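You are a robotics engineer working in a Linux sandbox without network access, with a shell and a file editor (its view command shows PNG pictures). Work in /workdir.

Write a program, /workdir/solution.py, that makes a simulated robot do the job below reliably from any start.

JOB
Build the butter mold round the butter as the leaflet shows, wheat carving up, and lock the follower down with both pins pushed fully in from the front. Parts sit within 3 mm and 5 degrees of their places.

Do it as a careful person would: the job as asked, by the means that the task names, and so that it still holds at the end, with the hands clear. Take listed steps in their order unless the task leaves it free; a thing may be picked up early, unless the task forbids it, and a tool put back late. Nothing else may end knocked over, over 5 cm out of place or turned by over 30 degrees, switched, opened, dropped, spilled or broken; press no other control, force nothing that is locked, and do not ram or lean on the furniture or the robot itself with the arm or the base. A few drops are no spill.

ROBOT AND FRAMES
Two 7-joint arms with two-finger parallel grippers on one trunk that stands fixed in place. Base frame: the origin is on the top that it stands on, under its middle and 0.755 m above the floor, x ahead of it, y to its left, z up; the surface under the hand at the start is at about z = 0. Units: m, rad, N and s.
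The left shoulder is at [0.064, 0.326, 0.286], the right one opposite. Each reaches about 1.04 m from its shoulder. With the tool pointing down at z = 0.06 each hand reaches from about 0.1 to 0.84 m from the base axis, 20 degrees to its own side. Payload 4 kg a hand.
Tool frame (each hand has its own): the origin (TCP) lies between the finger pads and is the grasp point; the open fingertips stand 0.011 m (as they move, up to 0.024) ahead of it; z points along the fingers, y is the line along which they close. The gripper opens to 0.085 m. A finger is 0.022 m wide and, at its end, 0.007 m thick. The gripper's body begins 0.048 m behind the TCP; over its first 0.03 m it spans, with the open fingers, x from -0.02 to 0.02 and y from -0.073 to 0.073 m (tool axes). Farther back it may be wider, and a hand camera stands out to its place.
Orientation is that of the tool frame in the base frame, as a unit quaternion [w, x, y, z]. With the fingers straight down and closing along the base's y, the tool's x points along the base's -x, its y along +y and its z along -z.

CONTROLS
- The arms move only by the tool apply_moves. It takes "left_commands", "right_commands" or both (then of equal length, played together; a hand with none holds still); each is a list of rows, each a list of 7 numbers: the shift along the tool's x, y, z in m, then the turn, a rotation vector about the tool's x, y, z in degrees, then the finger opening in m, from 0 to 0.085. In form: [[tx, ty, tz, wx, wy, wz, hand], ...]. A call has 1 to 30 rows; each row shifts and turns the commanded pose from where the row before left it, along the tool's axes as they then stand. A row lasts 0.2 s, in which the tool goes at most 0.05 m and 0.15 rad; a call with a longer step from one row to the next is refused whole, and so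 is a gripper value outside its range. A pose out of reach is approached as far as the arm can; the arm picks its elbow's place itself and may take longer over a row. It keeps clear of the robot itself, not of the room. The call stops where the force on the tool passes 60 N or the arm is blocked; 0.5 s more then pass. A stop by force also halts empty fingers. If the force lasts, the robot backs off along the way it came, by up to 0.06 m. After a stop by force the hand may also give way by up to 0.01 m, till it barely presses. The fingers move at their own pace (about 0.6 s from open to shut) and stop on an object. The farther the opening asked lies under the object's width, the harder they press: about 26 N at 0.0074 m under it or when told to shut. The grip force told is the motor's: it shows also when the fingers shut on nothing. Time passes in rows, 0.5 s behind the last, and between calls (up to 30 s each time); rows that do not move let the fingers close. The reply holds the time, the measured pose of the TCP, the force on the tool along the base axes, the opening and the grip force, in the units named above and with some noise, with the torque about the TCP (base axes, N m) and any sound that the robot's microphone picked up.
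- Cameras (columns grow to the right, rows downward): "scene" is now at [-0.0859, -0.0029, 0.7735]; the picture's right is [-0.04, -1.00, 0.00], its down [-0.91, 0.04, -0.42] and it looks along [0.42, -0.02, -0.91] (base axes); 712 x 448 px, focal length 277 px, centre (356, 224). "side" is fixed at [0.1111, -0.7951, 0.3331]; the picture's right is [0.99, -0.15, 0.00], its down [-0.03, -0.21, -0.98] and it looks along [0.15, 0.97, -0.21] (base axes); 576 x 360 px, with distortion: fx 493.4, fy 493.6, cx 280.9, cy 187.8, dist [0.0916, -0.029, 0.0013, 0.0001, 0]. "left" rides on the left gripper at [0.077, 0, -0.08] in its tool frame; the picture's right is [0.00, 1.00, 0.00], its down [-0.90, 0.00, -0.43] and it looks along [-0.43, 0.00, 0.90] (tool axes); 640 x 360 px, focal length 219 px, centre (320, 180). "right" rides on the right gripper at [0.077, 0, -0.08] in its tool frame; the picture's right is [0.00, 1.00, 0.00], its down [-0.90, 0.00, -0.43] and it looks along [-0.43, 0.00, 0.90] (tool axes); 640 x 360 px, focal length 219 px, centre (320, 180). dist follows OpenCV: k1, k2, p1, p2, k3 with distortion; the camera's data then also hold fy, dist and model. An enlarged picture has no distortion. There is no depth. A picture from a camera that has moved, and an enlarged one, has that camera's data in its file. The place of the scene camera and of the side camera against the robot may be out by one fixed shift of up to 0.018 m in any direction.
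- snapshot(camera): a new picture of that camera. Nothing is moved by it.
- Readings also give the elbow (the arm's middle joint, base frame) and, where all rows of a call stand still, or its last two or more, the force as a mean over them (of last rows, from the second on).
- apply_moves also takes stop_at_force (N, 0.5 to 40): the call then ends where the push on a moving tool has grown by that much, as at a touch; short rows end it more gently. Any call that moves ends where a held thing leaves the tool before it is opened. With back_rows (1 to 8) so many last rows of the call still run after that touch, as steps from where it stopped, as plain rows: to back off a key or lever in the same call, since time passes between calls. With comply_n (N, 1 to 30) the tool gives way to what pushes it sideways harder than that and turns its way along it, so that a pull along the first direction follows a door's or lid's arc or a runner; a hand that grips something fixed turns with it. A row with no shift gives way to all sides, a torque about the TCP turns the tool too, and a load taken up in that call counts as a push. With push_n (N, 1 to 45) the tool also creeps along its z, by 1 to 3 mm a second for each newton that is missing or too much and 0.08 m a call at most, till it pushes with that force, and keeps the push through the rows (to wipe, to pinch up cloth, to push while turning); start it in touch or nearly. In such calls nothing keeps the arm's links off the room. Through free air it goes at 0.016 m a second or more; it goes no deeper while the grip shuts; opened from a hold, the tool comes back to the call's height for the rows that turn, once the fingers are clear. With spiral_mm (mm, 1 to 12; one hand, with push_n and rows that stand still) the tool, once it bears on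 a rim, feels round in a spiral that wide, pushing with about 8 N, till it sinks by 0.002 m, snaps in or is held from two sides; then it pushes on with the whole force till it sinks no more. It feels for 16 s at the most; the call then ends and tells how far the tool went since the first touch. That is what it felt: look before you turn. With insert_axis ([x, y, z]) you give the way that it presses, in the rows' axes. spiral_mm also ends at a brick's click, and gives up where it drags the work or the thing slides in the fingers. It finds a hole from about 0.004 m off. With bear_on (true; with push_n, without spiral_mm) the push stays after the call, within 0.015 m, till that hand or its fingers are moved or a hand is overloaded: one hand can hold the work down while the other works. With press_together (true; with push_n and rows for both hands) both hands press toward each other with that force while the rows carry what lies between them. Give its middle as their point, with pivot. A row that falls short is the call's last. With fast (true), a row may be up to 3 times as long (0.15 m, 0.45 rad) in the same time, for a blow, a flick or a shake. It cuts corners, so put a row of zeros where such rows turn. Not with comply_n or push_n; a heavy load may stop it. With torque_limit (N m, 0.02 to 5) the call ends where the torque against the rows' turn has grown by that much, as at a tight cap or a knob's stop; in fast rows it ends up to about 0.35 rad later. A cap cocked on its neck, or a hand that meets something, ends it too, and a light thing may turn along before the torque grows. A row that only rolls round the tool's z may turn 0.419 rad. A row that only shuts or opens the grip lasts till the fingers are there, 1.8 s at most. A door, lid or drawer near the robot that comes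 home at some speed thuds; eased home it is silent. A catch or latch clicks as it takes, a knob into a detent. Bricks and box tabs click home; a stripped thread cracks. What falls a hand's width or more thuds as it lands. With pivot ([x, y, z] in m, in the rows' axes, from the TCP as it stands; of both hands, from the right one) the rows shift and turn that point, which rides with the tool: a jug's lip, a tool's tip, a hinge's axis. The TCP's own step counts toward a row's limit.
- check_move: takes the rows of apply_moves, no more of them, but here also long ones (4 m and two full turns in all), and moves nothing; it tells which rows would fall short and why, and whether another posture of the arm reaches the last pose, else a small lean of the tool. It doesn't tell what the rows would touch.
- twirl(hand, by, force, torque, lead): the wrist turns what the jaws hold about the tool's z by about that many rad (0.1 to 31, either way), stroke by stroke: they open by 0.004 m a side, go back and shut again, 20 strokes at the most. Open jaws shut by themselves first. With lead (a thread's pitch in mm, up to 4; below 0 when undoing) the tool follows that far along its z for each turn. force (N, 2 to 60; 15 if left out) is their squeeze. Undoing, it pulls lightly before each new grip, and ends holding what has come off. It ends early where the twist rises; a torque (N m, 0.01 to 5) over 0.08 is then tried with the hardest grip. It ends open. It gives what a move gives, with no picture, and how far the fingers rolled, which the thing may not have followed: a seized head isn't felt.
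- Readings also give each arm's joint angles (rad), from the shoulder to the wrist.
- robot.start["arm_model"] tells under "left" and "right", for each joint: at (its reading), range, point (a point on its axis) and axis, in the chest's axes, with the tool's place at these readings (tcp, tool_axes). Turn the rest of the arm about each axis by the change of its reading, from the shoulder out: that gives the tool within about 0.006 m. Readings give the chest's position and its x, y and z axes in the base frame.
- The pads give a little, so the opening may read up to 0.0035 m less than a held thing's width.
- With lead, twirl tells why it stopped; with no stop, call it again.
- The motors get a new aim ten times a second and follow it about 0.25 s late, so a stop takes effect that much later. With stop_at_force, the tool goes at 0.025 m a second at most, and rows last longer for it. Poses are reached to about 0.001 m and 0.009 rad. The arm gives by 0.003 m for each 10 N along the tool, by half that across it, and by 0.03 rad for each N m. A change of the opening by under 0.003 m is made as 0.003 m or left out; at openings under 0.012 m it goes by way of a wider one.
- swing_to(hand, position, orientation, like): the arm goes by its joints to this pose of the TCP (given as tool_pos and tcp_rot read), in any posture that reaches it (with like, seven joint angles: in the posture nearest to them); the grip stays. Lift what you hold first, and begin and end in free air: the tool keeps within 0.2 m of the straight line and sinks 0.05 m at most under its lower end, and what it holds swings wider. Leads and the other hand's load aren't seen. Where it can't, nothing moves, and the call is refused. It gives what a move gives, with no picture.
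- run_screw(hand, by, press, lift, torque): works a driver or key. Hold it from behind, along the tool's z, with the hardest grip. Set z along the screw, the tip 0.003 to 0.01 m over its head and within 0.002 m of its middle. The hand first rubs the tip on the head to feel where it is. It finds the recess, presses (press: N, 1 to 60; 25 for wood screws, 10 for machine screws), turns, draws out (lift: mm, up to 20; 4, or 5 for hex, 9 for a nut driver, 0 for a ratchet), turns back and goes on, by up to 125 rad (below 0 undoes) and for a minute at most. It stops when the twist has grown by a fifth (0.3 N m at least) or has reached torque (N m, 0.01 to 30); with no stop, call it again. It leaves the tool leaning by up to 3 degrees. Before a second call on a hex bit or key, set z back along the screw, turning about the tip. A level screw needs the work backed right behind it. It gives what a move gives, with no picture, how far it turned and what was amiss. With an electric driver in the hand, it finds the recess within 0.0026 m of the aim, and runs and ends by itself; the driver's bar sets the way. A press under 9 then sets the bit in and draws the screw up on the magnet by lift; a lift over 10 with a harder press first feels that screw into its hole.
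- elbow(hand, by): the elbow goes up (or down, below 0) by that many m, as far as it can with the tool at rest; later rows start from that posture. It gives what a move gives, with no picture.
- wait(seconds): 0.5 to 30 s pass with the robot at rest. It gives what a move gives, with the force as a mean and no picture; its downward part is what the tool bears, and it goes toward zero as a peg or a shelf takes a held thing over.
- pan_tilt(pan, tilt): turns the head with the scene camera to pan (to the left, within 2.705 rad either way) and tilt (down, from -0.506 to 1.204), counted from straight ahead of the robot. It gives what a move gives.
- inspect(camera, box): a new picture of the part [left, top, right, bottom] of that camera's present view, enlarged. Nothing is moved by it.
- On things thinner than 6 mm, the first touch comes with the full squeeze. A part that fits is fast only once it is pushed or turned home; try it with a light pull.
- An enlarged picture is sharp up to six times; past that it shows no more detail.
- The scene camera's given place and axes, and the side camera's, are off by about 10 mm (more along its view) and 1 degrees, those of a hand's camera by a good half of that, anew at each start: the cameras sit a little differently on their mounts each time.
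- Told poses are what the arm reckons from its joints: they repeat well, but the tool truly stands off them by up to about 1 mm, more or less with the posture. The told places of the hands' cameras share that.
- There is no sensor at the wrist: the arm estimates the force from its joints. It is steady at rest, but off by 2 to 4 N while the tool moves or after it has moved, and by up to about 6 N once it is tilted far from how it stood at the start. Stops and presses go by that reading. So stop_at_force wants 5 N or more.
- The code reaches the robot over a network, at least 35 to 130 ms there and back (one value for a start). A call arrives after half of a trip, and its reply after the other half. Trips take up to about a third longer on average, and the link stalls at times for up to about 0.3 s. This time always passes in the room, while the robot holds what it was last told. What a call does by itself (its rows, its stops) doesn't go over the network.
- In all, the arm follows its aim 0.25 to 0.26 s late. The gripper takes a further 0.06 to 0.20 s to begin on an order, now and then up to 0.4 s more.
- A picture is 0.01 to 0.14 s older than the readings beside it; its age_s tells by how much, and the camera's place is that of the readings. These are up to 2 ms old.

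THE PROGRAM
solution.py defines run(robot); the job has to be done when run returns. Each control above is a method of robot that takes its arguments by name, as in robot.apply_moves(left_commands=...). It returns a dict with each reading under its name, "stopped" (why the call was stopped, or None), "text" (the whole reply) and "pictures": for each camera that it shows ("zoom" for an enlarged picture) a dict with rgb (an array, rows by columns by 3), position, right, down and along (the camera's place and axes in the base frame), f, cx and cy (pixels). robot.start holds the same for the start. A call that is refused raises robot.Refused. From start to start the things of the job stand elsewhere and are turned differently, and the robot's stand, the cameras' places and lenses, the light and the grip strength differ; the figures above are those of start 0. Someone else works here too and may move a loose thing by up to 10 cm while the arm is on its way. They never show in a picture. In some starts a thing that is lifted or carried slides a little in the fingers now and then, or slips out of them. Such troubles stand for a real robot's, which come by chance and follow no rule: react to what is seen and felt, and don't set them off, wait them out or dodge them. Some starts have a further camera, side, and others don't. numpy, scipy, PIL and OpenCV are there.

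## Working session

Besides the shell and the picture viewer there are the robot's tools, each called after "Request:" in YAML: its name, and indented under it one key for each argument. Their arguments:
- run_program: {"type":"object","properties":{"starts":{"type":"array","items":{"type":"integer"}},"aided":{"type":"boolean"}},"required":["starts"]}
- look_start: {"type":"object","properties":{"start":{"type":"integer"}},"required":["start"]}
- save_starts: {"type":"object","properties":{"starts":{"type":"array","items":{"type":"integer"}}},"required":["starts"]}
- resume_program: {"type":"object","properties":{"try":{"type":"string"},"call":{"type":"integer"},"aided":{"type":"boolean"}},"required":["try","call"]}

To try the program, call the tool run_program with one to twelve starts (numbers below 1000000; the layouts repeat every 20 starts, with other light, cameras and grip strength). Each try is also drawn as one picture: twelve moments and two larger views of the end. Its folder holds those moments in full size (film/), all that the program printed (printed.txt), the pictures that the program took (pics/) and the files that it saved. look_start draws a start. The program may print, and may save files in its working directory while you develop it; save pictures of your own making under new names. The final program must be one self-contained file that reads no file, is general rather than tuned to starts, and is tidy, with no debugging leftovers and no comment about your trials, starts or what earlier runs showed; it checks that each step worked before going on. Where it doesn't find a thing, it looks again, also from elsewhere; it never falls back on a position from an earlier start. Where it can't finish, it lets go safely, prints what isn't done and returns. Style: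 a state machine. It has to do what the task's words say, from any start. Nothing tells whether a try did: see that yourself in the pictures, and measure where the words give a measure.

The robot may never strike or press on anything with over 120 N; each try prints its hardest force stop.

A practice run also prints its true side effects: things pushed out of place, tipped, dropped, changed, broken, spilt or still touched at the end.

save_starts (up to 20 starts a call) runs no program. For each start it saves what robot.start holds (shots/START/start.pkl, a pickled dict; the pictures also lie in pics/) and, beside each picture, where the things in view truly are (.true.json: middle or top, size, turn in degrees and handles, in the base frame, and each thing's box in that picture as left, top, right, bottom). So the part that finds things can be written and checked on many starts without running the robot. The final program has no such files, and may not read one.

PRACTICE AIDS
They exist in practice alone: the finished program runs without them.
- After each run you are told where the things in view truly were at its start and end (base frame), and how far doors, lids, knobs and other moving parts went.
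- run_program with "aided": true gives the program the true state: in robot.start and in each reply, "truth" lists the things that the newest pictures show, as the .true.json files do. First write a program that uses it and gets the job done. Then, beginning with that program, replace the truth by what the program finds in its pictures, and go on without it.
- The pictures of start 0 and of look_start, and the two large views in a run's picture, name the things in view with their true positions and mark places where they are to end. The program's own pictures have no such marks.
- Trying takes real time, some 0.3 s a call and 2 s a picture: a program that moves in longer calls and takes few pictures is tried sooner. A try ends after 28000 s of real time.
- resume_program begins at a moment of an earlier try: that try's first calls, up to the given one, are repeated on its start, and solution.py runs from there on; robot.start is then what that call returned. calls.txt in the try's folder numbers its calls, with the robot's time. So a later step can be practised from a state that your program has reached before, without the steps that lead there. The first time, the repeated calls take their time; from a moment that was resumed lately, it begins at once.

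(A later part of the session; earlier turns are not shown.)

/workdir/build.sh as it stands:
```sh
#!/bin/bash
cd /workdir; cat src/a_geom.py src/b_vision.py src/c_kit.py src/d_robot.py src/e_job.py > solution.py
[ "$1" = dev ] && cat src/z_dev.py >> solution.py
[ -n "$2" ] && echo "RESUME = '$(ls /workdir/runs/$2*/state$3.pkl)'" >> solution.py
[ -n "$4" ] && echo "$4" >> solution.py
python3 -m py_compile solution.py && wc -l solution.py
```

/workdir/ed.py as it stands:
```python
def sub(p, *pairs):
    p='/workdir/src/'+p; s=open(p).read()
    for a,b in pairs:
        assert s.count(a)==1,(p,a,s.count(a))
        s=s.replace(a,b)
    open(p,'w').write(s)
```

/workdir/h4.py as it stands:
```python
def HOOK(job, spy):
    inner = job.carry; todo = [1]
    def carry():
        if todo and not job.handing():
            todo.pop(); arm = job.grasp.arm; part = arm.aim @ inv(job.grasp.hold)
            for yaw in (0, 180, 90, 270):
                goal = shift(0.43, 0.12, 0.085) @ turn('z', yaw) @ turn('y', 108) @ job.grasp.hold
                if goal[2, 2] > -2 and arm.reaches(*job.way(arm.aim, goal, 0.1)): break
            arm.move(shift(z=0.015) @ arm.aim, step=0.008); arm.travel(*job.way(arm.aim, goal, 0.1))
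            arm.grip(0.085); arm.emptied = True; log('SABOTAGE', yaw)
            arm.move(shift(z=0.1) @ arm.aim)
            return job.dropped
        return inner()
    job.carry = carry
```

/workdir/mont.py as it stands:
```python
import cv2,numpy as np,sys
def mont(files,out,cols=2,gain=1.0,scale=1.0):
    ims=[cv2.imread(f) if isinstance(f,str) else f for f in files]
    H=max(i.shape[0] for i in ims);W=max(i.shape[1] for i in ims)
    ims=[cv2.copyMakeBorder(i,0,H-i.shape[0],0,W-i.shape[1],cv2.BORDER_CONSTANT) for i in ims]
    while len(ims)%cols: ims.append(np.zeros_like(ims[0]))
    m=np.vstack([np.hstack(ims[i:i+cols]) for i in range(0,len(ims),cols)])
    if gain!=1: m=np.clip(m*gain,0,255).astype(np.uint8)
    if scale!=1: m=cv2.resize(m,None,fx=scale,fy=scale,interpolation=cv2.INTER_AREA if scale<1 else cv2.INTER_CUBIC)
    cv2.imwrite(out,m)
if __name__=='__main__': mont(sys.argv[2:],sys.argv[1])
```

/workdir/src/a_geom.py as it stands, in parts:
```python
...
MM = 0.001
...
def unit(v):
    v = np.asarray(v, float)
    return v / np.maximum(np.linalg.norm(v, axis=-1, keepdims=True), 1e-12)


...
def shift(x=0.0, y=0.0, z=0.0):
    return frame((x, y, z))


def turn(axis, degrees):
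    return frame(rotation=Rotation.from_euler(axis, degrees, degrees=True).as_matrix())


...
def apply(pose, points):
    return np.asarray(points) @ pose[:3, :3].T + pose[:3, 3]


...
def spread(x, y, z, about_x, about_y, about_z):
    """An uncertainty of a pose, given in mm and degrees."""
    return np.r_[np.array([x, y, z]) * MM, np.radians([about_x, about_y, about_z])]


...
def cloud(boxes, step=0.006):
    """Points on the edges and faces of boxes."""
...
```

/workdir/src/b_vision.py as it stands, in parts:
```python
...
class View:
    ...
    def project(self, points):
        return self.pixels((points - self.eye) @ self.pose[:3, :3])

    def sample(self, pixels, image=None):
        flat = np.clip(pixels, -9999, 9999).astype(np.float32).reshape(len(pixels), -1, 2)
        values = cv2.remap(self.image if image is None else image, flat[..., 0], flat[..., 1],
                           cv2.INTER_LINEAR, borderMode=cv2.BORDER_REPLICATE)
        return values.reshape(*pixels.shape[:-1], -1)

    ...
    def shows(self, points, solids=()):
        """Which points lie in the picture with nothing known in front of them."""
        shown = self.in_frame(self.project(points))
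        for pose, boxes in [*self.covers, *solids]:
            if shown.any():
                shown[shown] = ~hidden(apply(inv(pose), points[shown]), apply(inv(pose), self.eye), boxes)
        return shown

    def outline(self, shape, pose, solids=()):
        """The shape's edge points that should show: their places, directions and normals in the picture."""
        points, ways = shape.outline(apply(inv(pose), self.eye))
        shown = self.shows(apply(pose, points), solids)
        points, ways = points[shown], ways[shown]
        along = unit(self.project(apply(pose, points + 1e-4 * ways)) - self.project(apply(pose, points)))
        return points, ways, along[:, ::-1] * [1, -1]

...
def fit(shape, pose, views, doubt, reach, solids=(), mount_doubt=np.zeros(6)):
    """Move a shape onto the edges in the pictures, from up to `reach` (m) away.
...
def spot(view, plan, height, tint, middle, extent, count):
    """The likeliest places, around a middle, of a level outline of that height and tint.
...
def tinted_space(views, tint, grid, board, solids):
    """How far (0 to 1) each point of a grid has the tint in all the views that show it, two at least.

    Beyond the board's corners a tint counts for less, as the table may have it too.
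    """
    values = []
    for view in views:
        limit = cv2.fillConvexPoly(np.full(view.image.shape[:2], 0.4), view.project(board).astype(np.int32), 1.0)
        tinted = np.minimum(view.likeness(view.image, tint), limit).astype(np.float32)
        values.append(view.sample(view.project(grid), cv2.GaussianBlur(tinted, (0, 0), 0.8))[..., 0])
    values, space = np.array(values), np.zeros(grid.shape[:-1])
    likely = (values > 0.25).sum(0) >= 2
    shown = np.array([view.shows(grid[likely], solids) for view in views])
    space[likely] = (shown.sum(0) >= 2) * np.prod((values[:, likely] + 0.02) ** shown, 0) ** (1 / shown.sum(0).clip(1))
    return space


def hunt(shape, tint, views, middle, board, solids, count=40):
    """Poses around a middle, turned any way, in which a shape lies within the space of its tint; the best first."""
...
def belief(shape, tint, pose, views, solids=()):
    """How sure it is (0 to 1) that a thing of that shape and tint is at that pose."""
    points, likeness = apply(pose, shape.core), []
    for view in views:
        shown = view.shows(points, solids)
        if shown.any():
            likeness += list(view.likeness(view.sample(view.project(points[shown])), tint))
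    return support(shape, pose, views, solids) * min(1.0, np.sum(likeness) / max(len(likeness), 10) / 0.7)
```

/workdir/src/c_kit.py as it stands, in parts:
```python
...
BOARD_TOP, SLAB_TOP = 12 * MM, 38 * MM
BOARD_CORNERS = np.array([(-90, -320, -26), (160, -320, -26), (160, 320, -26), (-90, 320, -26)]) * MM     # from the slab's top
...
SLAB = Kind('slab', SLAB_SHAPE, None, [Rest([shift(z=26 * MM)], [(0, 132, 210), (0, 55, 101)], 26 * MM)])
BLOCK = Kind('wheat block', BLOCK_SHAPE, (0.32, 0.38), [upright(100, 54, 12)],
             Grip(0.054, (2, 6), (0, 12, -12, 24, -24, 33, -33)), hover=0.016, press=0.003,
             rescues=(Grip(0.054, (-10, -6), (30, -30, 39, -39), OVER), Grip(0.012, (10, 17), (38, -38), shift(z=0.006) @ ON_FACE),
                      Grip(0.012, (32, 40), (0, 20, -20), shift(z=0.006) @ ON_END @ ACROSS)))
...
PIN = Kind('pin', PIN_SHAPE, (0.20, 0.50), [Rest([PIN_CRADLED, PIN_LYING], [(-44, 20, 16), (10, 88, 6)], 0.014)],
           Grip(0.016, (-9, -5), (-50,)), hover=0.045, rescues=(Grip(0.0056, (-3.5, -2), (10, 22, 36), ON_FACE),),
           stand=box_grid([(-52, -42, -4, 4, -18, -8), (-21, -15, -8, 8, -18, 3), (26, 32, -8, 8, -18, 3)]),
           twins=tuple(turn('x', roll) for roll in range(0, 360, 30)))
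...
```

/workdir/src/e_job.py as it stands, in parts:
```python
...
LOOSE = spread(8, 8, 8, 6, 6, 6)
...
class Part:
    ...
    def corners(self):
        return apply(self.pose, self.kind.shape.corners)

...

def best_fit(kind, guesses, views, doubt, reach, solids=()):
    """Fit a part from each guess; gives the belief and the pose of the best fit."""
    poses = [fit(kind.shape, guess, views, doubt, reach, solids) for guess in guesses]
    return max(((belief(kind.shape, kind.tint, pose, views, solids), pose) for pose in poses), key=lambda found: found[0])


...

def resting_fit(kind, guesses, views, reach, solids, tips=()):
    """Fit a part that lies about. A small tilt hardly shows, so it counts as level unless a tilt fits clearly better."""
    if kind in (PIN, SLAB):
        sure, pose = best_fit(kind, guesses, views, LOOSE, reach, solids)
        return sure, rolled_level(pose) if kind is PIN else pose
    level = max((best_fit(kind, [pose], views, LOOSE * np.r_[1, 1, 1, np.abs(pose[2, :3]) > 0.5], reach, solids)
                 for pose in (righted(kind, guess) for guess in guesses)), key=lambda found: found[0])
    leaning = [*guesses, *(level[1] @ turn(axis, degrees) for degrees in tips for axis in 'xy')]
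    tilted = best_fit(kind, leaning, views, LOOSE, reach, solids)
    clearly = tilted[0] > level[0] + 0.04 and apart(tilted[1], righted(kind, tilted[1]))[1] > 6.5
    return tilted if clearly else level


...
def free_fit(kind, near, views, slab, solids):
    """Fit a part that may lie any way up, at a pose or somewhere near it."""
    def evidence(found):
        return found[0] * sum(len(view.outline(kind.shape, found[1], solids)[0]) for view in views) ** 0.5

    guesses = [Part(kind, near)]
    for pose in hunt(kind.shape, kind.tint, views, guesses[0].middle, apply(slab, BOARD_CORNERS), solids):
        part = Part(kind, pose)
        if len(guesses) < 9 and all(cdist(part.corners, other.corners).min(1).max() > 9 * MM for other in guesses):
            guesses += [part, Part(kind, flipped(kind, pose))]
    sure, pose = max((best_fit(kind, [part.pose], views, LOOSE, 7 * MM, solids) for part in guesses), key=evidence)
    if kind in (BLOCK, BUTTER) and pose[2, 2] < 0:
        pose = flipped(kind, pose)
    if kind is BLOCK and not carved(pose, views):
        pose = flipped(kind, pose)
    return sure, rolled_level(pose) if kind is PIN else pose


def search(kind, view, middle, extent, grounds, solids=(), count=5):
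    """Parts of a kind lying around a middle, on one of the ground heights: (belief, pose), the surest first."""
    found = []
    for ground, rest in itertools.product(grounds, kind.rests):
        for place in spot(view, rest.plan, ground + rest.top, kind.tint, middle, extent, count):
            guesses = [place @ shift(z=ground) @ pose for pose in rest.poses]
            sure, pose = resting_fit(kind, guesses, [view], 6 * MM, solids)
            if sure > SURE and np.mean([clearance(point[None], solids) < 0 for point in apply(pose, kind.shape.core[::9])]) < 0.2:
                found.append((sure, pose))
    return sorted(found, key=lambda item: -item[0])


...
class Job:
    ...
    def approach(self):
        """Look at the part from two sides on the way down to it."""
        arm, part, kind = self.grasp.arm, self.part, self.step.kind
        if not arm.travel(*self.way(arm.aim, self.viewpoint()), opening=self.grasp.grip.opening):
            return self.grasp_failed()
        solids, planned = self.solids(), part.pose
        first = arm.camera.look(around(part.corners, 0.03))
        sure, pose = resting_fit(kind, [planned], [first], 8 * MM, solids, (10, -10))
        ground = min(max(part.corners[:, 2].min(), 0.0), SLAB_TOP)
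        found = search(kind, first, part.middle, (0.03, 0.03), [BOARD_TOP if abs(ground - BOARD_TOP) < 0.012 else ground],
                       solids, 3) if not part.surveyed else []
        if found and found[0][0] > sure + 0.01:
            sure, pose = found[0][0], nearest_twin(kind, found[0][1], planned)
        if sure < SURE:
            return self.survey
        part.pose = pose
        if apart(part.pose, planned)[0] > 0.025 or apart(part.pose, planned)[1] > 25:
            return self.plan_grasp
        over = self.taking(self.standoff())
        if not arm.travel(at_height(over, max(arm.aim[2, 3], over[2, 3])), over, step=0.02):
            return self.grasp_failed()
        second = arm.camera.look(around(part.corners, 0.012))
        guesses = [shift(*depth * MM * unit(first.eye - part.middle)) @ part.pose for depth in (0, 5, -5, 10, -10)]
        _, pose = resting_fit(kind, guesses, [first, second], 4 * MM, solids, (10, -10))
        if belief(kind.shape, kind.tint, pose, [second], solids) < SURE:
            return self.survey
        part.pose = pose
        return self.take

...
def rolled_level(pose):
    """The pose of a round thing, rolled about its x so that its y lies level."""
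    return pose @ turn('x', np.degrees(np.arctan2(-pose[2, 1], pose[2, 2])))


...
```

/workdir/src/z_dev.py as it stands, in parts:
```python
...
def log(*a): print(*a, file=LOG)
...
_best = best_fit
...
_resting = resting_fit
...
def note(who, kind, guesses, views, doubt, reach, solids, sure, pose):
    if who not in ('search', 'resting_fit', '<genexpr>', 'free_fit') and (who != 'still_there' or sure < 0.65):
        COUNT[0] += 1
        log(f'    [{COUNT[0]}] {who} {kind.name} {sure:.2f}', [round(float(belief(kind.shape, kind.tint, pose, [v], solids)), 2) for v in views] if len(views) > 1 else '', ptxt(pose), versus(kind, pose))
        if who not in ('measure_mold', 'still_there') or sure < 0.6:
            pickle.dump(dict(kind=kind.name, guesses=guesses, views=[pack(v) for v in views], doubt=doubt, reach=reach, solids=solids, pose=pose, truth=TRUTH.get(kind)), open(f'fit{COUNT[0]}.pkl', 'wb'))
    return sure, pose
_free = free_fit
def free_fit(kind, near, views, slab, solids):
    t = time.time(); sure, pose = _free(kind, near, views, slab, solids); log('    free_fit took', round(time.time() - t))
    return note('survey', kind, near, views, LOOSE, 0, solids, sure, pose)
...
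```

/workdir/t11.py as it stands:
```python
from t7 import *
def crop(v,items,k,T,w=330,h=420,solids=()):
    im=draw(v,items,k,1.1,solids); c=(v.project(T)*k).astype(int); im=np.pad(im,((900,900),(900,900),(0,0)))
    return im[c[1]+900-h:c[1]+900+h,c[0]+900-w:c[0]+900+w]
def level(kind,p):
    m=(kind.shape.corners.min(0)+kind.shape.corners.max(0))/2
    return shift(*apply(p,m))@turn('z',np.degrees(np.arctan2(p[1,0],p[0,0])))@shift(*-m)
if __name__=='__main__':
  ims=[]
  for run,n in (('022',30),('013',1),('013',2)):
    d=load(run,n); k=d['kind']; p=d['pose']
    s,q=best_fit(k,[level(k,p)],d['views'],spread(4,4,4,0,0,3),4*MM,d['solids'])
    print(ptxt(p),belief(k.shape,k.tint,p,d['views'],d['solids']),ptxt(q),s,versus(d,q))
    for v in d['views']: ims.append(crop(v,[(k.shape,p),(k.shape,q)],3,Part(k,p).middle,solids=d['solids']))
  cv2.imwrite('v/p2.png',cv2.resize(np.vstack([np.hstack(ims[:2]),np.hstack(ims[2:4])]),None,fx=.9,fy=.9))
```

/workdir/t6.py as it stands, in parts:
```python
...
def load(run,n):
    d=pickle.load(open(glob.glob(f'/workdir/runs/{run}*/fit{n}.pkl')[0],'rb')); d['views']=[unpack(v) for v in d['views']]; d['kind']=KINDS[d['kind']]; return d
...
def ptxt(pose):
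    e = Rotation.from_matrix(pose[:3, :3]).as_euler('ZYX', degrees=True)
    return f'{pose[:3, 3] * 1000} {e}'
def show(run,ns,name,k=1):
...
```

```bash
cd /workdir && cat t6.py; cat pv.py; cat t18.py; ls runs/035_start9
```

```text
import pickle,glob,json,sys,time
for f in ('a_geom','b_vision','c_kit','d_robot','e_job'): exec(compile(open(f'/workdir/src/{f}.py').read(),f,'exec'))
from mont import mont
np.set_printoptions(precision=2,suppress=True,linewidth=200)
K6=np.array([1e3,1e3,1e3,57.296,57.296,57.296])
KINDS={k.name:k for k in (SLAB,BLOCK,SHORT,LONG,BUTTER,FOLLOWER,PIN)}
def unpack(d):
    rgb=cv2.imdecode(d['png'],1); P=d['pose']
    v=View(dict(rgb=rgb,position=P[:3,3],right=P[:3,0],down=P[:3,1],along=P[:3,2],f=d['f'],cx=d['centre'][0]+.5,cy=d['centre'][1]+.5),covers=d['covers'],grey=d['grey']); v.raw=rgb
    return v
def load(run,n):
    d=pickle.load(open(glob.glob(f'/workdir/runs/{run}*/fit{n}.pkl')[0],'rb')); d['views']=[unpack(v) for v in d['views']]; d['kind']=KINDS[d['kind']]; return d
def draw(view,items,k=1,gain=1.2,solids=(),crop=None):
    im=cv2.resize(np.clip(view.raw[...,::-1].astype(float)*gain,0,255).astype(np.uint8),None,fx=k,fy=k,interpolation=cv2.INTER_CUBIC)
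    for i,(shape,T) in enumerate(items):
        P,_,_=view.outline(shape,T,solids)
        for u in view.project(apply(T,P)): cv2.circle(im,tuple(np.round((u+0.5)*k-0.5).astype(int).tolist()),1 if k>1 else 0,[(0,255,0),(255,0,255),(255,255,0)][i%3],-1)
    return im
def ptxt(pose):
    e = Rotation.from_matrix(pose[:3, :3]).as_euler('ZYX', degrees=True)
    return f'{pose[:3, 3] * 1000} {e}'
def show(run,ns,name,k=1):
    ims=[]
    for n in ns:
        d=load(run,n)
        for v in d['views']: ims.append(draw(v,[(d['kind'].shape,d['pose'])],k,solids=d['solids']))
    H=max(i.shape[0] for i in ims); W=max(i.shape[1] for i in ims); c=2 if len(ims)>1 else 1; r=(len(ims)+c-1)//c
    out=np.zeros((r*H,c*W,3),np.uint8)
    for i,im in enumerate(ims): out[i//c*H:i//c*H+im.shape[0],i%c*W:i%c*W+im.shape[1]]=im
    cv2.imwrite(f'/workdir/v/{name}.png',out)
import cv2,glob,sys,numpy as np
run=sys.argv[1]; ims=[cv2.imread(glob.glob(f'/workdir/runs/{run}*/pics/{int(n):03d}_*.png')[0]) for n in sys.argv[2:]]
H=max(i.shape[0] for i in ims); W=max(i.shape[1] for i in ims); c=min(2,len(ims)); r=(len(ims)+c-1)//c
out=np.zeros((r*H,c*W,3),np.uint8)
for i,im in enumerate(ims): out[i//c*H:i//c*H+im.shape[0],i%c*W:i%c*W+im.shape[1]]=im
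cv2.imwrite('/workdir/v/a.png',out)
from t6 import *
from t11 import crop
ims=[]; H=[0]; _h=hunt
def hunt(*a): H[0]=_h(*a); return H[0]
free_fit.__globals__['hunt']=hunt
for a in sys.argv[1:]:
    r,n=a.split(':'); d=load(r,int(n)); k=d['kind']; t=time.time()
    t1=0
    s,p=free_fit(k,d['guesses'],d['views'],d['solids'][0][0],d['solids']); h=H[0]
    tr=min(d['truth'],key=lambda u:np.linalg.norm(u['centre']-Part(k,p).middle))
    print(a,k.name,round(t1),round(time.time()-t-t1),'hunt',(Part(k,h[0]).middle*1000).round(),'fit',round(s,2),(Part(k,p).middle*1000).round(),'true',np.array(tr['centre'])*1000,tr['tilt'],ptxt(p).split('] ')[1])
    ims.append(crop(d['views'][0],[(k.shape,p),(k.shape,h[0])],2,Part(k,p).middle,w=160,h=140))
while len(ims)%4: ims.append(ims[0]*0)
cv2.imwrite('v/a.png',np.vstack([np.hstack(ims[i:i+4]) for i in range(0,len(ims),4)]))
calls.txt
film
film.png
fit1.pkl
fit10.pkl
fit11.pkl
fit2.pkl
fit3.pkl
fit4.pkl
fit5.pkl
fit6.pkl
fit7.pkl
fit8.pkl
fit9.pkl
log.txt
pics
printed.txt
solution.py
state34.pkl
```

```bash
cd /workdir && python3 -c "
from t6 import *
show('035',[1,2,3],'a')"
```

```text
(no output)
```

View /workdir/v/a.png

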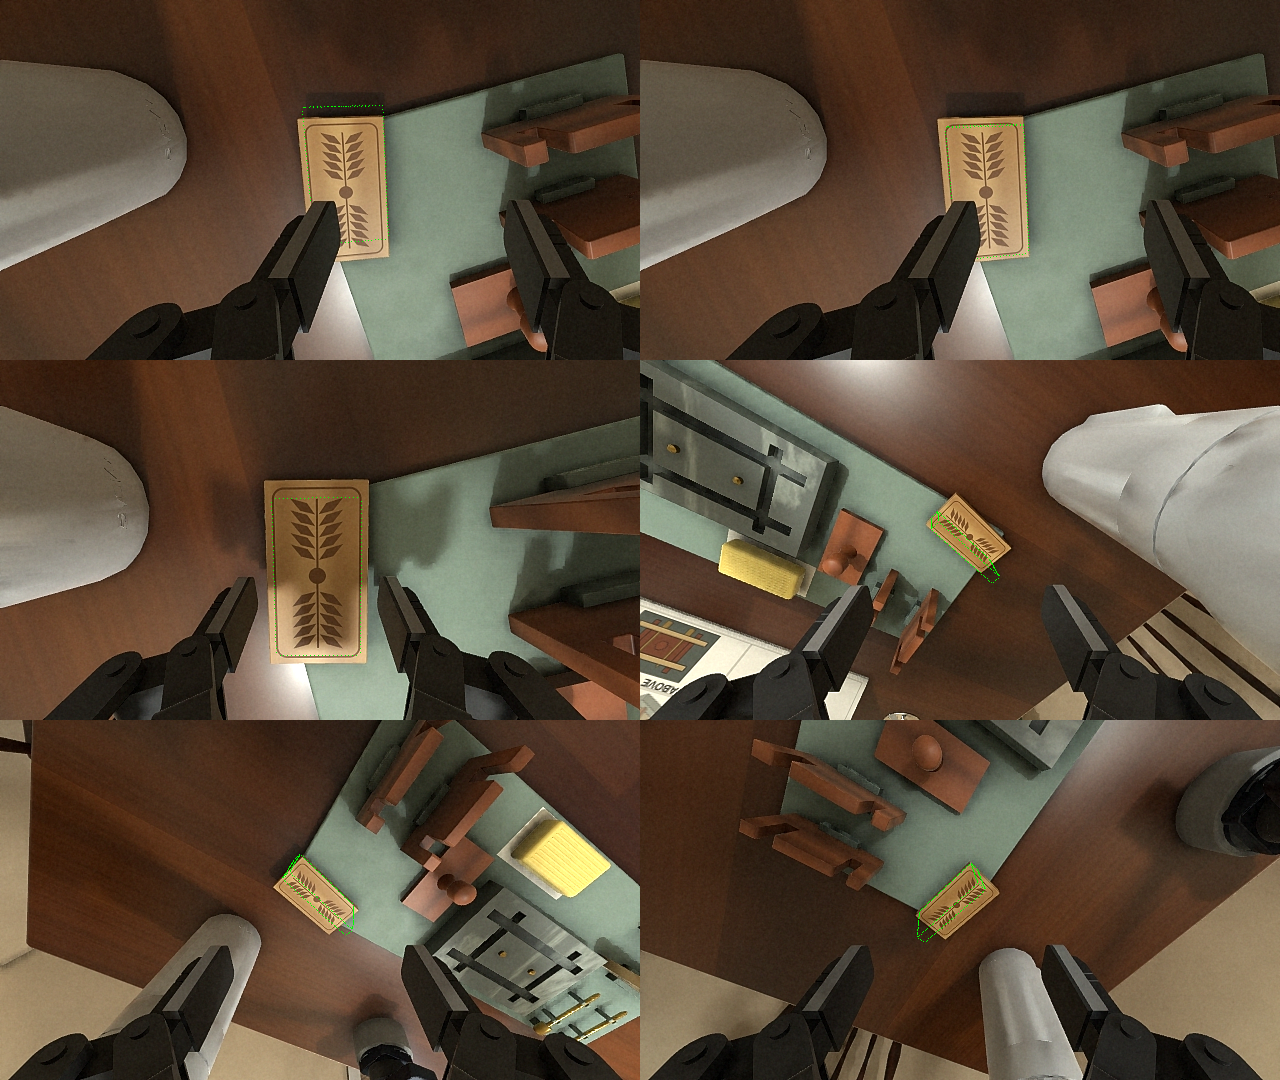

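```bash
cd /workdir && cat > t22.py <<'EOF'
from t6 import *
d=load('035',1); v=d['views'][0]; k=BLOCK; S=d['solids']
mid=Part(k,d['guesses'][0]).middle
for place in spot(v,k.rests[0].plan,BOARD_TOP+k.rests[0].top,k.tint,mid,(0.03,0.03),3):
    g=place@shift(z=BOARD_TOP)
    print('spot',ptxt(g),belief(k.shape,k.tint,g,[v],S))
    for doubt in (spread(8,8,8,0,0,6),spread(8,8,0,0,0,6)):
        s,p=best_fit(k,[g],[v],doubt,6*MM,S); print('   ',round(s,2),ptxt(p))
EOF
python3 t22.py; grep -l "" runs/*/log.txt | wc -l; ls runs/*/fit*.pkl | wc -l; grep -c "err \[" runs/*/log.txt | grep -v ":0"
```

```text
spot [198.66 260.9   12.  ] [75.  0.  0.] 0.3686813207803043
    0.96 [198.32 259.15  11.46] [76.54  0.    0.  ]
    0.95 [198.44 259.44  12.  ] [76.51  0.    0.  ]
spot [203.16 275.9   12.  ] [75.  0.  0.] 0.5309478638130395
    0.83 [202.16 275.04  11.68] [76.49  0.    0.  ]
    0.83 [202.2  275.04  12.  ] [76.47  0.    0.  ]
spot [209.16 257.9   12.  ] [87.  0.  0.] 0.3006115956079996
    0.38 [205.8  256.67  12.44] [85.18  0.    0.  ]
    0.38 [205.69 256.52  12.  ] [85.28  0.    0.  ]
28
3366
runs/013_start4/log.txt:87
runs/014_start24/log.txt:73
runs/022_start24/log.txt:117
runs/024_start24/log.txt:428
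runs/024_start30/log.txt:1627
runs/024_start32/log.txt:310
runs/025_start31/log.txt:68
runs/025_start33/log.txt:101
runs/025_start35/log.txt:121
runs/025_start36/log.txt:105
runs/025_start37/log.txt:99
runs/025_start40/log.txt:125
runs/026_start36/log.txt:10
runs/027_start36/log.txt:4
runs/028_start31/log.txt:2
runs/029_start31/log.txt:19
runs/030_start31/log.txt:16
runs/031_start14/log.txt:104
runs/031_start18/log.txt:100
runs/031_start5/log.txt:131
runs/031_start6/log.txt:136
runs/031_start8/log.txt:88
runs/031_start9/log.txt:176
runs/032_start18/log.txt:18
runs/033_start18/log.txt:3
runs/034_start18/log.txt:15
```

```bash
cd /workdir && python3 -c "
from t6 import *
d=load('035',1); g=d['guesses'][0]; print(ptxt(g), Part(BLOCK,g).corners[:,2].min())"
```

```text
[203.79 266.04   2.56] [75.11  4.4  -9.16] -0.005563680582620533
```

```bash
cd /workdir && cat > t23.py <<'EOF'
from t6 import *
import re,collections
def spill(shape,tint,pose,views,solids=()):
    likeness=[]
    rim=apply(pose,cloud(shape.bulk+[-3*MM,3*MM],0.008))
    for view in views:
        beyond=rim+0.15*unit(rim-view.eye)
        beside=view.shows(beyond,[*solids,(pose,shape.bulk+[-1.5*MM,1.5*MM])])
        if beside.any(): likeness+=list(view.likeness(view.sample(view.project(rim[beside])),tint))
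    return np.sum(likeness)/max(len(likeness),10)
if __name__=='__main__':
  res=collections.defaultdict(list)
  for run in sorted(glob.glob('runs/02[45]_*')+glob.glob('runs/031_*')+glob.glob('runs/035_*')):
    if 'start30' in run or 'start24' in run: continue
    for l in open(run+'/log.txt'):
        m=re.match(r'\s+\[(\d+)\] (\w+) ([a-z ]+) ([01]\.\d\d)',l)
        if not m or m[2] not in ('approach','survey','check'): continue
        e=re.search(r'err \[(.*?)\]',l); e=np.linalg.norm(np.array(e[1].split(),float)) if e else 99
        try: d=load(run[5:],int(m[1]))
        except Exception as x: continue
        k=d['kind']; t=time.time()
        s=spill(k.shape,k.tint,d['pose'],d['views'],d['solids'])
        res[m[2],k.name,e<2.5].append((round(float(s),2),run[5:],int(m[1]),float(m[4]),round(e,1)))
  for key in sorted(res):
    v=np.array([r[0] for r in res[key]]); print(key,len(v),np.percentile(v,[0,50,90,100]), sorted(res[key])[-2:] if key[2] else '')
EOF
time python3 t23.py
```

```text
('approach', 'butter', np.False_) 7 [0.   0.01 0.11 0.22] 
('approach', 'butter', np.True_) 23 [0.   0.02 0.07 0.09] [(0.08, '031_start9', 63, 0.96, np.float64(1.9)), (0.09, '031_start14', 46, 0.93, np.float64(1.3))]
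('approach', 'end wall', np.False_) 21 [0.   0.09 0.42 0.56] 
('approach', 'end wall', np.True_) 53 [0.   0.03 0.18 0.78] [(0.72, '031_start9', 47, 0.9, np.float64(1.9)), (0.78, '031_start9', 48, 0.89, np.float64(2.0))]
('approach', 'follower', np.False_) 7 [0.   0.19 0.4  0.41] 
('approach', 'follower', np.True_) 20 [0.   0.   0.   0.01] [(0.0, '031_start9', 104, 0.79, np.float64(1.6)), (0.01, '031_start9', 103, 0.75, np.float64(1.7))]
('approach', 'pin', np.False_) 51 [0.   0.03 0.12 0.17] 
('approach', 'pin', np.True_) 33 [0.   0.   0.01 0.03] [(0.01, '031_start9', 151, 0.7, np.float64(1.4)), (0.03, '031_start5', 97, 0.86, np.float64(2.0))]
('approach', 'side wall', np.False_) 26 [0.12 0.21 0.51 0.98] 
('approach', 'side wall', np.True_) 47 [0.05 0.16 0.22 0.25] [(0.25, '025_start33', 38, 0.85, np.float64(1.6)), (0.25, '031_start18', 63, 0.89, np.float64(1.4))]
('approach', 'wheat block', np.False_) 17 [0.01 0.17 0.59 0.66] 
('approach', 'wheat block', np.True_) 25 [0.02 0.06 0.09 0.1 ] [(0.1, '025_start36', 2, 0.82, np.float64(1.7)), (0.1, '031_start9', 1, 0.98, np.float64(0.3))]
('check', 'butter', np.False_) 9 [0.   0.   0.   0.01] 
('check', 'butter', np.True_) 10 [0. 0. 0. 0.] [(0.0, '031_start5', 46, 0.97, np.float64(2.1)), (0.0, '031_start9', 72, 0.96, np.float64(1.9))]
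('check', 'end wall', np.False_) 17 [0.06 0.28 0.62 0.69] 
('check', 'end wall', np.True_) 24 [0.1  0.41 0.58 0.71] [(0.7, '031_start6', 23, 0.79, np.float64(2.2)), (0.71, '024_start32', 160, 0.93, np.float64(2.2))]
('check', 'follower', np.False_) 6 [0.33 0.46 0.55 0.56] 
('check', 'follower', np.True_) 9 [0.   0.   0.04 0.19] [(0.0, '031_start6', 77, 0.75, np.float64(1.3)), (0.19, '031_start9', 113, 0.77, np.float64(1.9))]
('check', 'pin', np.False_) 19 [0.   0.   0.01 0.01] 
('check', 'pin', np.True_) 17 [0.   0.   0.   0.01] [(0.0, '031_start9', 124, 0.76, np.float64(2.5)), (0.01, '025_start40', 115, 0.57, np.float64(2.4))]
('check', 'side wall', np.False_) 8 [0.01 0.32 0.58 0.76] 
('check', 'side wall', np.True_) 19 [0.   0.05 0.1  0.15] [(0.11, '025_start35', 76, 0.79, np.float64(1.9)), (0.15, '024_start32', 231, 0.95, np.float64(1.5))]
('check', 'wheat block', np.False_) 3 [0.04 0.13 0.16 0.17] 
('check', 'wheat block', np.True_) 13 [0. 0. 0. 0.] [(0.0, '031_start8', 19, 0.92, np.float64(0.9)), (0.0, '031_start9', 12, 0.89, np.float64(0.6))]
('survey', 'wheat block', False) 4 [0.35 0.47 0.54 0.54] 
real	0m7.837s
user	0m7.136s
sys	0m0.260s
```

```bash
cd /workdir && cat > t24.py <<'EOF'
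from t23 import *
res=collections.defaultdict(list)
for run in sorted(glob.glob('runs/02[45]_*')+glob.glob('runs/031_*')):
    if 'start30' in run or 'start24' in run: continue
    for l in open(run+'/log.txt'):
        m=re.match(r'\s+\[(\d+)\] (\w+) ([a-z ]+) ([01]\.\d\d)',l)
        if not m or m[2] not in ('approach','survey','check','take','measure_hold'): continue
        e=re.search(r'err \[(.*?)\]',l); e=np.linalg.norm(np.array(e[1].split(),float)) if e else 99
        if e>3.5: continue
        try: d=load(run[5:],int(m[1]))
        except Exception as x: continue
        k=d['kind']
        s=spill(k.shape,k.tint,d['pose'],d['views'],d['solids'])
        res[m[2],k.name].append((float(m[4]),float(m[4])*(1-0.3*s),s))
for key in sorted(res):
    v=np.array(res[key]); print(key,len(v),np.percentile(v[:,0],[0,10,50]),np.percentile(v[:,1],[0,10,50]),v[:,2].max().round(2))
EOF
time python3 t24.py
```

```text
('approach', 'butter') 27 [0.77 0.89 0.95] [0.77 0.88 0.94] 0.09
('approach', 'end wall') 66 [0.67 0.82 0.86] [0.67 0.8  0.84] 0.78
('approach', 'follower') 22 [0.72 0.73 0.79] [0.72 0.73 0.79] 0.01
('approach', 'pin') 39 [0.64 0.67 0.79] [0.64 0.67 0.79] 0.03
('approach', 'side wall') 51 [0.81 0.86 0.89] [0.79 0.82 0.85] 0.25
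('approach', 'wheat block') 27 [0.71 0.79 0.87] [0.71 0.78 0.85] 0.16
('check', 'butter') 13 [0.74 0.96 0.99] [0.74 0.96 0.99] 0.0
('check', 'end wall') 26 [0.57 0.6  0.8 ] [0.52 0.58 0.69] 0.71
('check', 'follower') 9 [0.75 0.75 0.78] [0.73 0.75 0.78] 0.19
('check', 'pin') 28 [0.51 0.57 0.67] [0.51 0.57 0.67] 0.01
('check', 'side wall') 21 [0.79 0.85 0.92] [0.76 0.83 0.91] 0.15
('check', 'wheat block') 13 [0.89 0.89 0.92] [0.89 0.89 0.92] 0.0
('measure_hold', 'butter') 29 [0.71 0.73 0.92] [0.71 0.73 0.92] 0.15
('measure_hold', 'end wall') 84 [0.6  0.67 0.79] [0.57 0.59 0.69] 0.61
('measure_hold', 'follower') 27 [0.73 0.76 0.79] [0.62 0.65 0.67] 0.59
('measure_hold', 'pin') 68 [0.53 0.58 0.7 ] [0.53 0.58 0.7 ] 0.01
('measure_hold', 'side wall') 61 [0.83 0.87 0.91] [0.74 0.8  0.86] 0.35
('measure_hold', 'wheat block') 26 [0.87 0.9  0.93] [0.87 0.87 0.93] 0.21
('take', 'butter') 16 [0.94 0.96 0.97] [0.91 0.92 0.96] 0.17
('take', 'end wall') 37 [0.79 0.81 0.86] [0.72 0.77 0.85] 0.68
('take', 'follower') 12 [0.67 0.69 0.73] [0.67 0.69 0.73] 0.01
('take', 'pin') 18 [0.74 0.75 0.83] [0.74 0.75 0.82] 0.04
('take', 'side wall') 28 [0.83 0.94 0.99] [0.81 0.89 0.94] 0.22
('take', 'wheat block') 17 [0.86 0.88 0.98] [0.84 0.85 0.95] 0.11
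real	0m13.690s
user	0m12.435s
sys	0m0.692s
```

```bash
cd /workdir && rm -rf src_v3 && cp -r src src_v3 && cat > /tmp/e1.py <<'EOF'
from ed import sub
sub('b_vision.py',
('''    Beyond the board's corners a tint counts for less, as the table may have it too.
    """
    values = []
    for view in views:
        limit = cv2.fillConvexPoly(np.full(view.image.shape[:2], 0.4), view.project(board).astype(np.int32), 1.0)
        tinted = np.minimum(view.likeness(view.image, tint), limit).astype(np.float32)
''','''    Beyond the board's corners a tint counts for less, where the table has it too.
    """
    values = []
    for view in views:
        tinted = view.likeness(view.image, tint).astype(np.float32)
        table = cv2.fillConvexPoly(np.ones_like(tinted), view.project(board).astype(np.int32), 0) > 0
        tinted[table] = np.minimum(tinted[table], max(0.4, 1 - 4 * tinted[table].sum() / max(table.sum(), 1)))
'''),
('''/ max(len(likeness), 10) / 0.7)
''','''/ max(len(likeness), 10) / 0.7)


def lone_belief(shape, tint, pose, views, solids=()):
    """The belief in a thing that lies by itself: less, as far as its tint goes on past its outline."""
    rim, spill = apply(pose, cloud(shape.bulk + [-3 * MM, 3 * MM], 0.008)), []
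    for view in views if tint else ():
        beside = view.shows(rim + 0.15 * unit(rim - view.eye), [*solids, (pose, shape.bulk + [-1.5 * MM, 1.5 * MM])])
        if beside.any():
            spill += list(view.likeness(view.sample(view.project(rim[beside])), tint))
    return belief(shape, tint, pose, views, solids) * (1 - 0.3 * np.sum(spill) / max(len(spill), 10))
'''))
sub('e_job.py',
('''def best_fit(kind, guesses, views, doubt, reach, solids=()):
    """Fit a part from each guess; gives the belief and the pose of the best fit."""
    poses = [fit(kind.shape, guess, views, doubt, reach, solids) for guess in guesses]
    return max(((belief(kind.shape, kind.tint, pose, views, solids), pose) for pose in poses), key=lambda found: found[0])
''','''def best_fit(kind, guesses, views, doubt, reach, solids=(), rating=belief):
    """Fit a part from each guess; gives the belief and the pose of the best fit."""
    poses = [fit(kind.shape, guess, views, doubt, reach, solids) for guess in guesses]
    return surest((rating(kind.shape, kind.tint, pose, views, solids), pose) for pose in poses)


def surest(fits):
    return max(fits, key=lambda found: found[0])


def loose_fit(kind, guesses, views, doubt, reach, solids):
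    """The best fit of a part that lies about."""
    sure, pose = best_fit(kind, guesses, views, doubt, reach, solids, lone_belief)
    return sure, rolled_level(pose) if kind is PIN else pose


def staying_level(pose, any_height):
    """The doubt about a part that lies level like this."""
    plumb = np.abs(pose[2, :3]) > 0.5
    return LOOSE * np.r_[~plumb | any_height, plumb]
'''),
('''def resting_fit(kind, guesses, views, reach, solids, tips=()):
    """Fit a part that lies about. A small tilt hardly shows, so it counts as level unless a tilt fits clearly better."""
    if kind in (PIN, SLAB):
        sure, pose = best_fit(kind, guesses, views, LOOSE, reach, solids)
        return sure, rolled_level(pose) if kind is PIN else pose
    level = max((best_fit(kind, [pose], views, LOOSE * np.r_[1, 1, 1, np.abs(pose[2, :3]) > 0.5], reach, solids)
                 for pose in (righted(kind, guess) for guess in guesses)), key=lambda found: found[0])
    leaning = [*guesses, *(level[1] @ turn(axis, degrees) for degrees in tips for axis in 'xy')]
    tilted = best_fit(kind, leaning, views, LOOSE, reach, solids)
''','''def resting_fit(kind, guesses, views, reach, solids):
    """Fit a part from nearby. A small tilt hardly shows, so it counts as level unless a tilt fits clearly better."""
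    if kind is PIN:
        return loose_fit(kind, guesses, views, LOOSE, reach, solids)
    upright = [righted(kind, guess) for guess in guesses]
    level = surest(loose_fit(kind, [pose], views, staying_level(pose, True), reach, solids) for pose in upright)
    leaning = [*guesses, *(level[1] @ turn(axis, degrees) for degrees in (10, -10) for axis in 'xy')]
    tilted = loose_fit(kind, leaning, views, LOOSE, reach, solids)
'''),
('''    sure, pose = max((best_fit(kind, [part.pose], views, LOOSE, 7 * MM, solids) for part in guesses), key=evidence)
''','''    for view in views[:2]:
        level = search(kind, view, guesses[0].middle, (0.12, 0.12), [BOARD_TOP, 0.0], solids, 2)
        guesses += [Part(kind, pose) for _, pose in level[:2]]
    sure, pose = max((loose_fit(kind, [part.pose], views, LOOSE, 7 * MM, solids) for part in guesses), key=evidence)
'''),
('''    return sure, rolled_level(pose) if kind is PIN else pose


def search''','''    return sure, pose


def search'''),
('''            sure, pose = resting_fit(kind, guesses, [view], 6 * MM, solids)
''','''            doubt = LOOSE if kind in (PIN, SLAB) else staying_level(guesses[0], False)
            sure, pose = loose_fit(kind, guesses, [view], doubt, 6 * MM, solids)
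'''),
('''        sure, pose = resting_fit(kind, [planned], [first], 8 * MM, solids, (10, -10))
        ground = min(max(part.corners[:, 2].min(), 0.0), SLAB_TOP)
        found = search(kind, first, part.middle, (0.03, 0.03), [BOARD_TOP if abs(ground - BOARD_TOP) < 0.012 else ground],
                       solids, 3) if not part.surveyed else []
''','''        sure, pose = resting_fit(kind, [planned], [first], 8 * MM, solids)
        found = [] if part.surveyed else search(kind, first, part.middle, (0.03, 0.03), [BOARD_TOP, 0.0], solids, 3)
'''),
('''[first, second], 4 * MM, solids, (10, -10))''','''[first, second], 4 * MM, solids)'''),
)
sub('z_dev.py',
('''def best_fit(kind, guesses, views, doubt, reach, solids=()):
    import sys
    sure, pose = _best(kind, guesses, views, doubt, reach, solids)''','''def best_fit(kind, guesses, views, doubt, reach, solids=(), rating=belief):
    import sys
    sure, pose = _best(kind, guesses, views, doubt, reach, solids, rating)'''),
('''def resting_fit(kind, guesses, views, reach, solids, tips=()):
    import sys
    sure, pose = _resting(kind, guesses, views, reach, solids, tips)''','''def resting_fit(kind, guesses, views, reach, solids):
    import sys
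    sure, pose = _resting(kind, guesses, views, reach, solids)'''),
("('search', 'resting_fit', '<genexpr>', 'free_fit')","('search', 'loose_fit', '<genexpr>', 'free_fit')"))
EOF
cp /tmp/e1.py e1_tmp.py && python3 e1_tmp.py && rm e1_tmp.py && ./build.sh && cat > t25.py <<'EOF'
from t6 import *
d=load('035',1); v=d['views'][0]; k=BLOCK; S=d['solids']
mid=Part(k,d['guesses'][0]).middle
print([(round(s,2),ptxt(p)) for s,p in search(k,v,mid,(0.03,0.03),[BOARD_TOP,0.0],S,3)])
for n in (3,6,9,11):
    d=load('035',n); t=time.time(); s,p=free_fit(k,d['guesses'],d['views'],d['solids'][0][0],d['solids']); print(n,round(s,2),ptxt(p),time.time()-t)
    h=hunt(k.shape,k.tint,d['views'],Part(k,d['guesses']).middle,apply(d['solids'][0][0],BOARD_CORNERS),d['solids']); print('  hunt',ptxt(h[0]))
EOF
python3 t25.py; grep -h "survey" runs/03[234]*/log.txt | grep "\["
```

```text
1651 solution.py
[(np.float64(0.92), '[198.44 259.44  12.  ] [76.51  0.    0.  ]'), (np.float64(0.82), '[202.2  275.04  12.  ] [76.47  0.    0.  ]'), (np.float64(0.76), '[196.92 252.75   0.  ] [76.46  0.    0.  ]'), (np.float64(0.72), '[194.63 259.14   0.  ] [76.46  0.    0.  ]'), (np.float64(0.54), '[200.93 275.76   0.  ] [72.81  0.    0.  ]')]
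carved 0.2878169449598021 8085
3 0.77 [198.24 259.66  12.93] [76.49  0.17  0.2 ] 6.756171226501465
  hunt [202.31 263.61  26.95] [-113.06   -0.01  -85.75]
carved 0.2860853432282004 8085
6 0.79 [198.06 259.71  12.46] [76.51  0.21  0.34] 6.27574896812439
  hunt [202.36 262.3   27.01] [-109.25   -0.1   -87.19]
carved 0.28596165739022883 8085
9 0.76 [198.02 259.52  12.5 ] [76.49  0.07  0.34] 6.366692066192627
  hunt [202.95 262.34  26.98] [-109.58   -0.01  -85.94]
carved 0.2849721706864564 8085
11 0.77 [198.05 259.66  12.7 ] [76.5   0.18 -0.06] 6.265369415283203
  hunt [202.02 260.79  26.98] [-110.      0.01  -87.31]
    [1] survey follower 0.38 [0.36, 0.36, 0.5, 0.35] [398.  104.9  47.2] [-92.9 -19.6  43.1] err [145.9  49.5 -59.3] (true yaw 42.0 tilt 0)
    [3] survey follower 0.34 [0.32, 0.34, 0.39, 0.34] [415.3 188.6  48. ] [-118.5   20.9  121.9] err [163.6 141.  -90.3] (true yaw 42.0 tilt 0)
    [4] survey follower 0.34 [0.37, 0.3, 0.0, 0.36] [351.1 213.1 105.8] [-96.    8.5 107.7] err [ 91.6 154.  -27.3] (true yaw 42.0 tilt 0)
    [6] survey follower 0.33 [0.26, 0.35, 0.0, 0.35] [361.2 221.   91.6] [-104.4  -11.2  104.3] err [101.5 163.2 -40. ] (true yaw 42.0 tilt 0)
    [8] survey follower 0.34 [0.3, 0.32, 0.0, 0.4] [364.1 181.1  64.2] [-29.2  58.4 -49.3] err [153.1 128.6 -51.6] (true yaw 42.0 tilt 0)
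    [10] survey follower 0.32 [0.31, 0.27, 0.17, 0.39] [364.4 166.2  62.6] [-15.9  69.2 -33.6] err [127.7  67.9   2.6] (true yaw 89.0 tilt 72)
    [12] survey follower 0.34 [0.33, 0.22, 0.37, 0.35] [ 382.  -201.7   25.5] [ 1.6 55.  31.3] err [ 140.3 -322.2  -29.3] (true yaw 89.0 tilt 72)
    [14] survey follower 0.35 [0.35, 0.29, 0.41, 0.35] [380.6 175.3  57. ] [ 98.9 -52.   79.4] err [146.4  68.5  -7.9] (true yaw 89.0 tilt 72)
    [16] survey follower 0.36 [0.26, 0.28, 0.4, 0.46] [119.9 164.3   7.9] [ 90.   -0.2 -64.6] err [-165.4   57.2  -48.5] (true yaw 89.0 tilt 72)
    [18] survey follower 0.34 [0.34, 0.27, 0.32, 0.41] [ 76.9 196.5  32.3] [ 92.3   9.3 118.8] err [-160.4   88.3  -48.5] (true yaw 89.0 tilt 72)
    [1] survey follower 0.83 [0.86, 0.77, 0.71, 0.81] [257.1  84.2  59.4] [-84.6 -72.   -0.6] err [-1.   0.8 -0.3] (true yaw 96.0 tilt 72)
    [3] survey follower 0.76 [0.8, 0.77, 0.73, 0.76] [257.4  84.2  59.3] [-85.4 -72.    0.2] err [-0.8  0.8 -0.3] (true yaw 96.0 tilt 72)
    [1] survey follower 0.84 [0.88, 0.73, 0.78, 0.79] [256.9  84.2  59.2] [95.4 72.   0.6] err [-1.3  0.8 -0.4] (true yaw 96.0 tilt 72)
```

```bash
cd /workdir && ./build.sh dev 031_start9 34 "UNTIL = 1
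Job.TRIES = 4
$(cat h4.py)"
```

```text
1795 solution.py
```

Request:
resume_program:
  try: "031_start9"
  call: 34
  aided: true

```text
start 9: the program ran to its end; ended at 238 s after 58 calls; force stops 1, the hardest at 67 N; side effects: none; picture: runs/036_start9/film.png
truly, at the start (base frame, m): carved wheat block middle [0.198, 0.259, 0.018], turned 76.0 degrees; short end wall middle [0.355, 0.265, 0.046], turned 0.0 degrees; long side wall middle [0.33, -0.235, 0.046], turned -90.0 degrees; locking pin middle [0.236, -0.19, 0.03], turned -90.0 degrees; short end wall middle [0.355, 0.2, 0.046], turned 0.0 degrees; long side wall middle [0.395, -0.235, 0.046], turned -90.0 degrees; locking pin middle [0.236, -0.265, 0.03], turned -90.0 degrees; worked butter middle [0.388, 0.045, 0.023], turned -90.0 degrees; follower middle [0.3, 0.135, 0.039], turned 0.0 degrees; dinner candle middle [0.683, 0.387, 0.238], turned 100.0 degrees; dinner candle middle [0.671, 0.539, 0.238], turned 97.0 degrees; candlestick middle [0.684, 0.385, 0.07], turned -84.0 degrees; leaflet middle [0.665, 0.05, 0.133], turned -90.0 degrees; soapstone slab middle [0.265, -0.02, 0.028], turned -90.0 degrees; butter making board middle [0.3, -0.02, 0.017], turned -90.0 degrees; candlestick middle [0.671, 0.537, 0.07], turned -87.0 degrees
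truly, at the end (base frame, m): carved wheat block middle [0.44, 0.204, 0.014], turned 95.0 degrees; short end wall middle [0.355, 0.265, 0.046], turned 0.0 degrees; long side wall middle [0.33, -0.235, 0.046], turned -90.0 degrees; locking pin middle [0.236, -0.19, 0.03], turned -90.0 degrees; short end wall middle [0.355, 0.2, 0.046], turned 0.0 degrees; long side wall middle [0.395, -0.235, 0.046], turned -90.0 degrees; locking pin middle [0.236, -0.265, 0.03], turned -90.0 degrees; worked butter middle [0.388, 0.045, 0.023], turned -90.0 degrees; follower middle [0.295, 0.138, 0.039], turned 0.0 degrees; dinner candle middle [0.671, 0.539, 0.238], turned 97.0 degrees; dinner candle middle [0.683, 0.387, 0.238], turned 100.0 degrees; salt shaker middle [0.572, -0.681, 0.06], turned -116.0 degrees
the wheat block slipped out of the fingers; looking for it
carved 0.046753246753246755 10780
carved 0.04526901669758813 10780
Stopped: the wheat block could not be found or put in. Not done: the wheat block, the right end wall, the left end wall, the butter, the back wall, the front wall, the follower, the left pin, the right pin
{'find_part': 4, 'approach': 2, 'carry': 0, 'dropped': 1, 'put_back': 0, 'push_pin': 0, 'hand_over': 0, 'survey': 2} 127
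```

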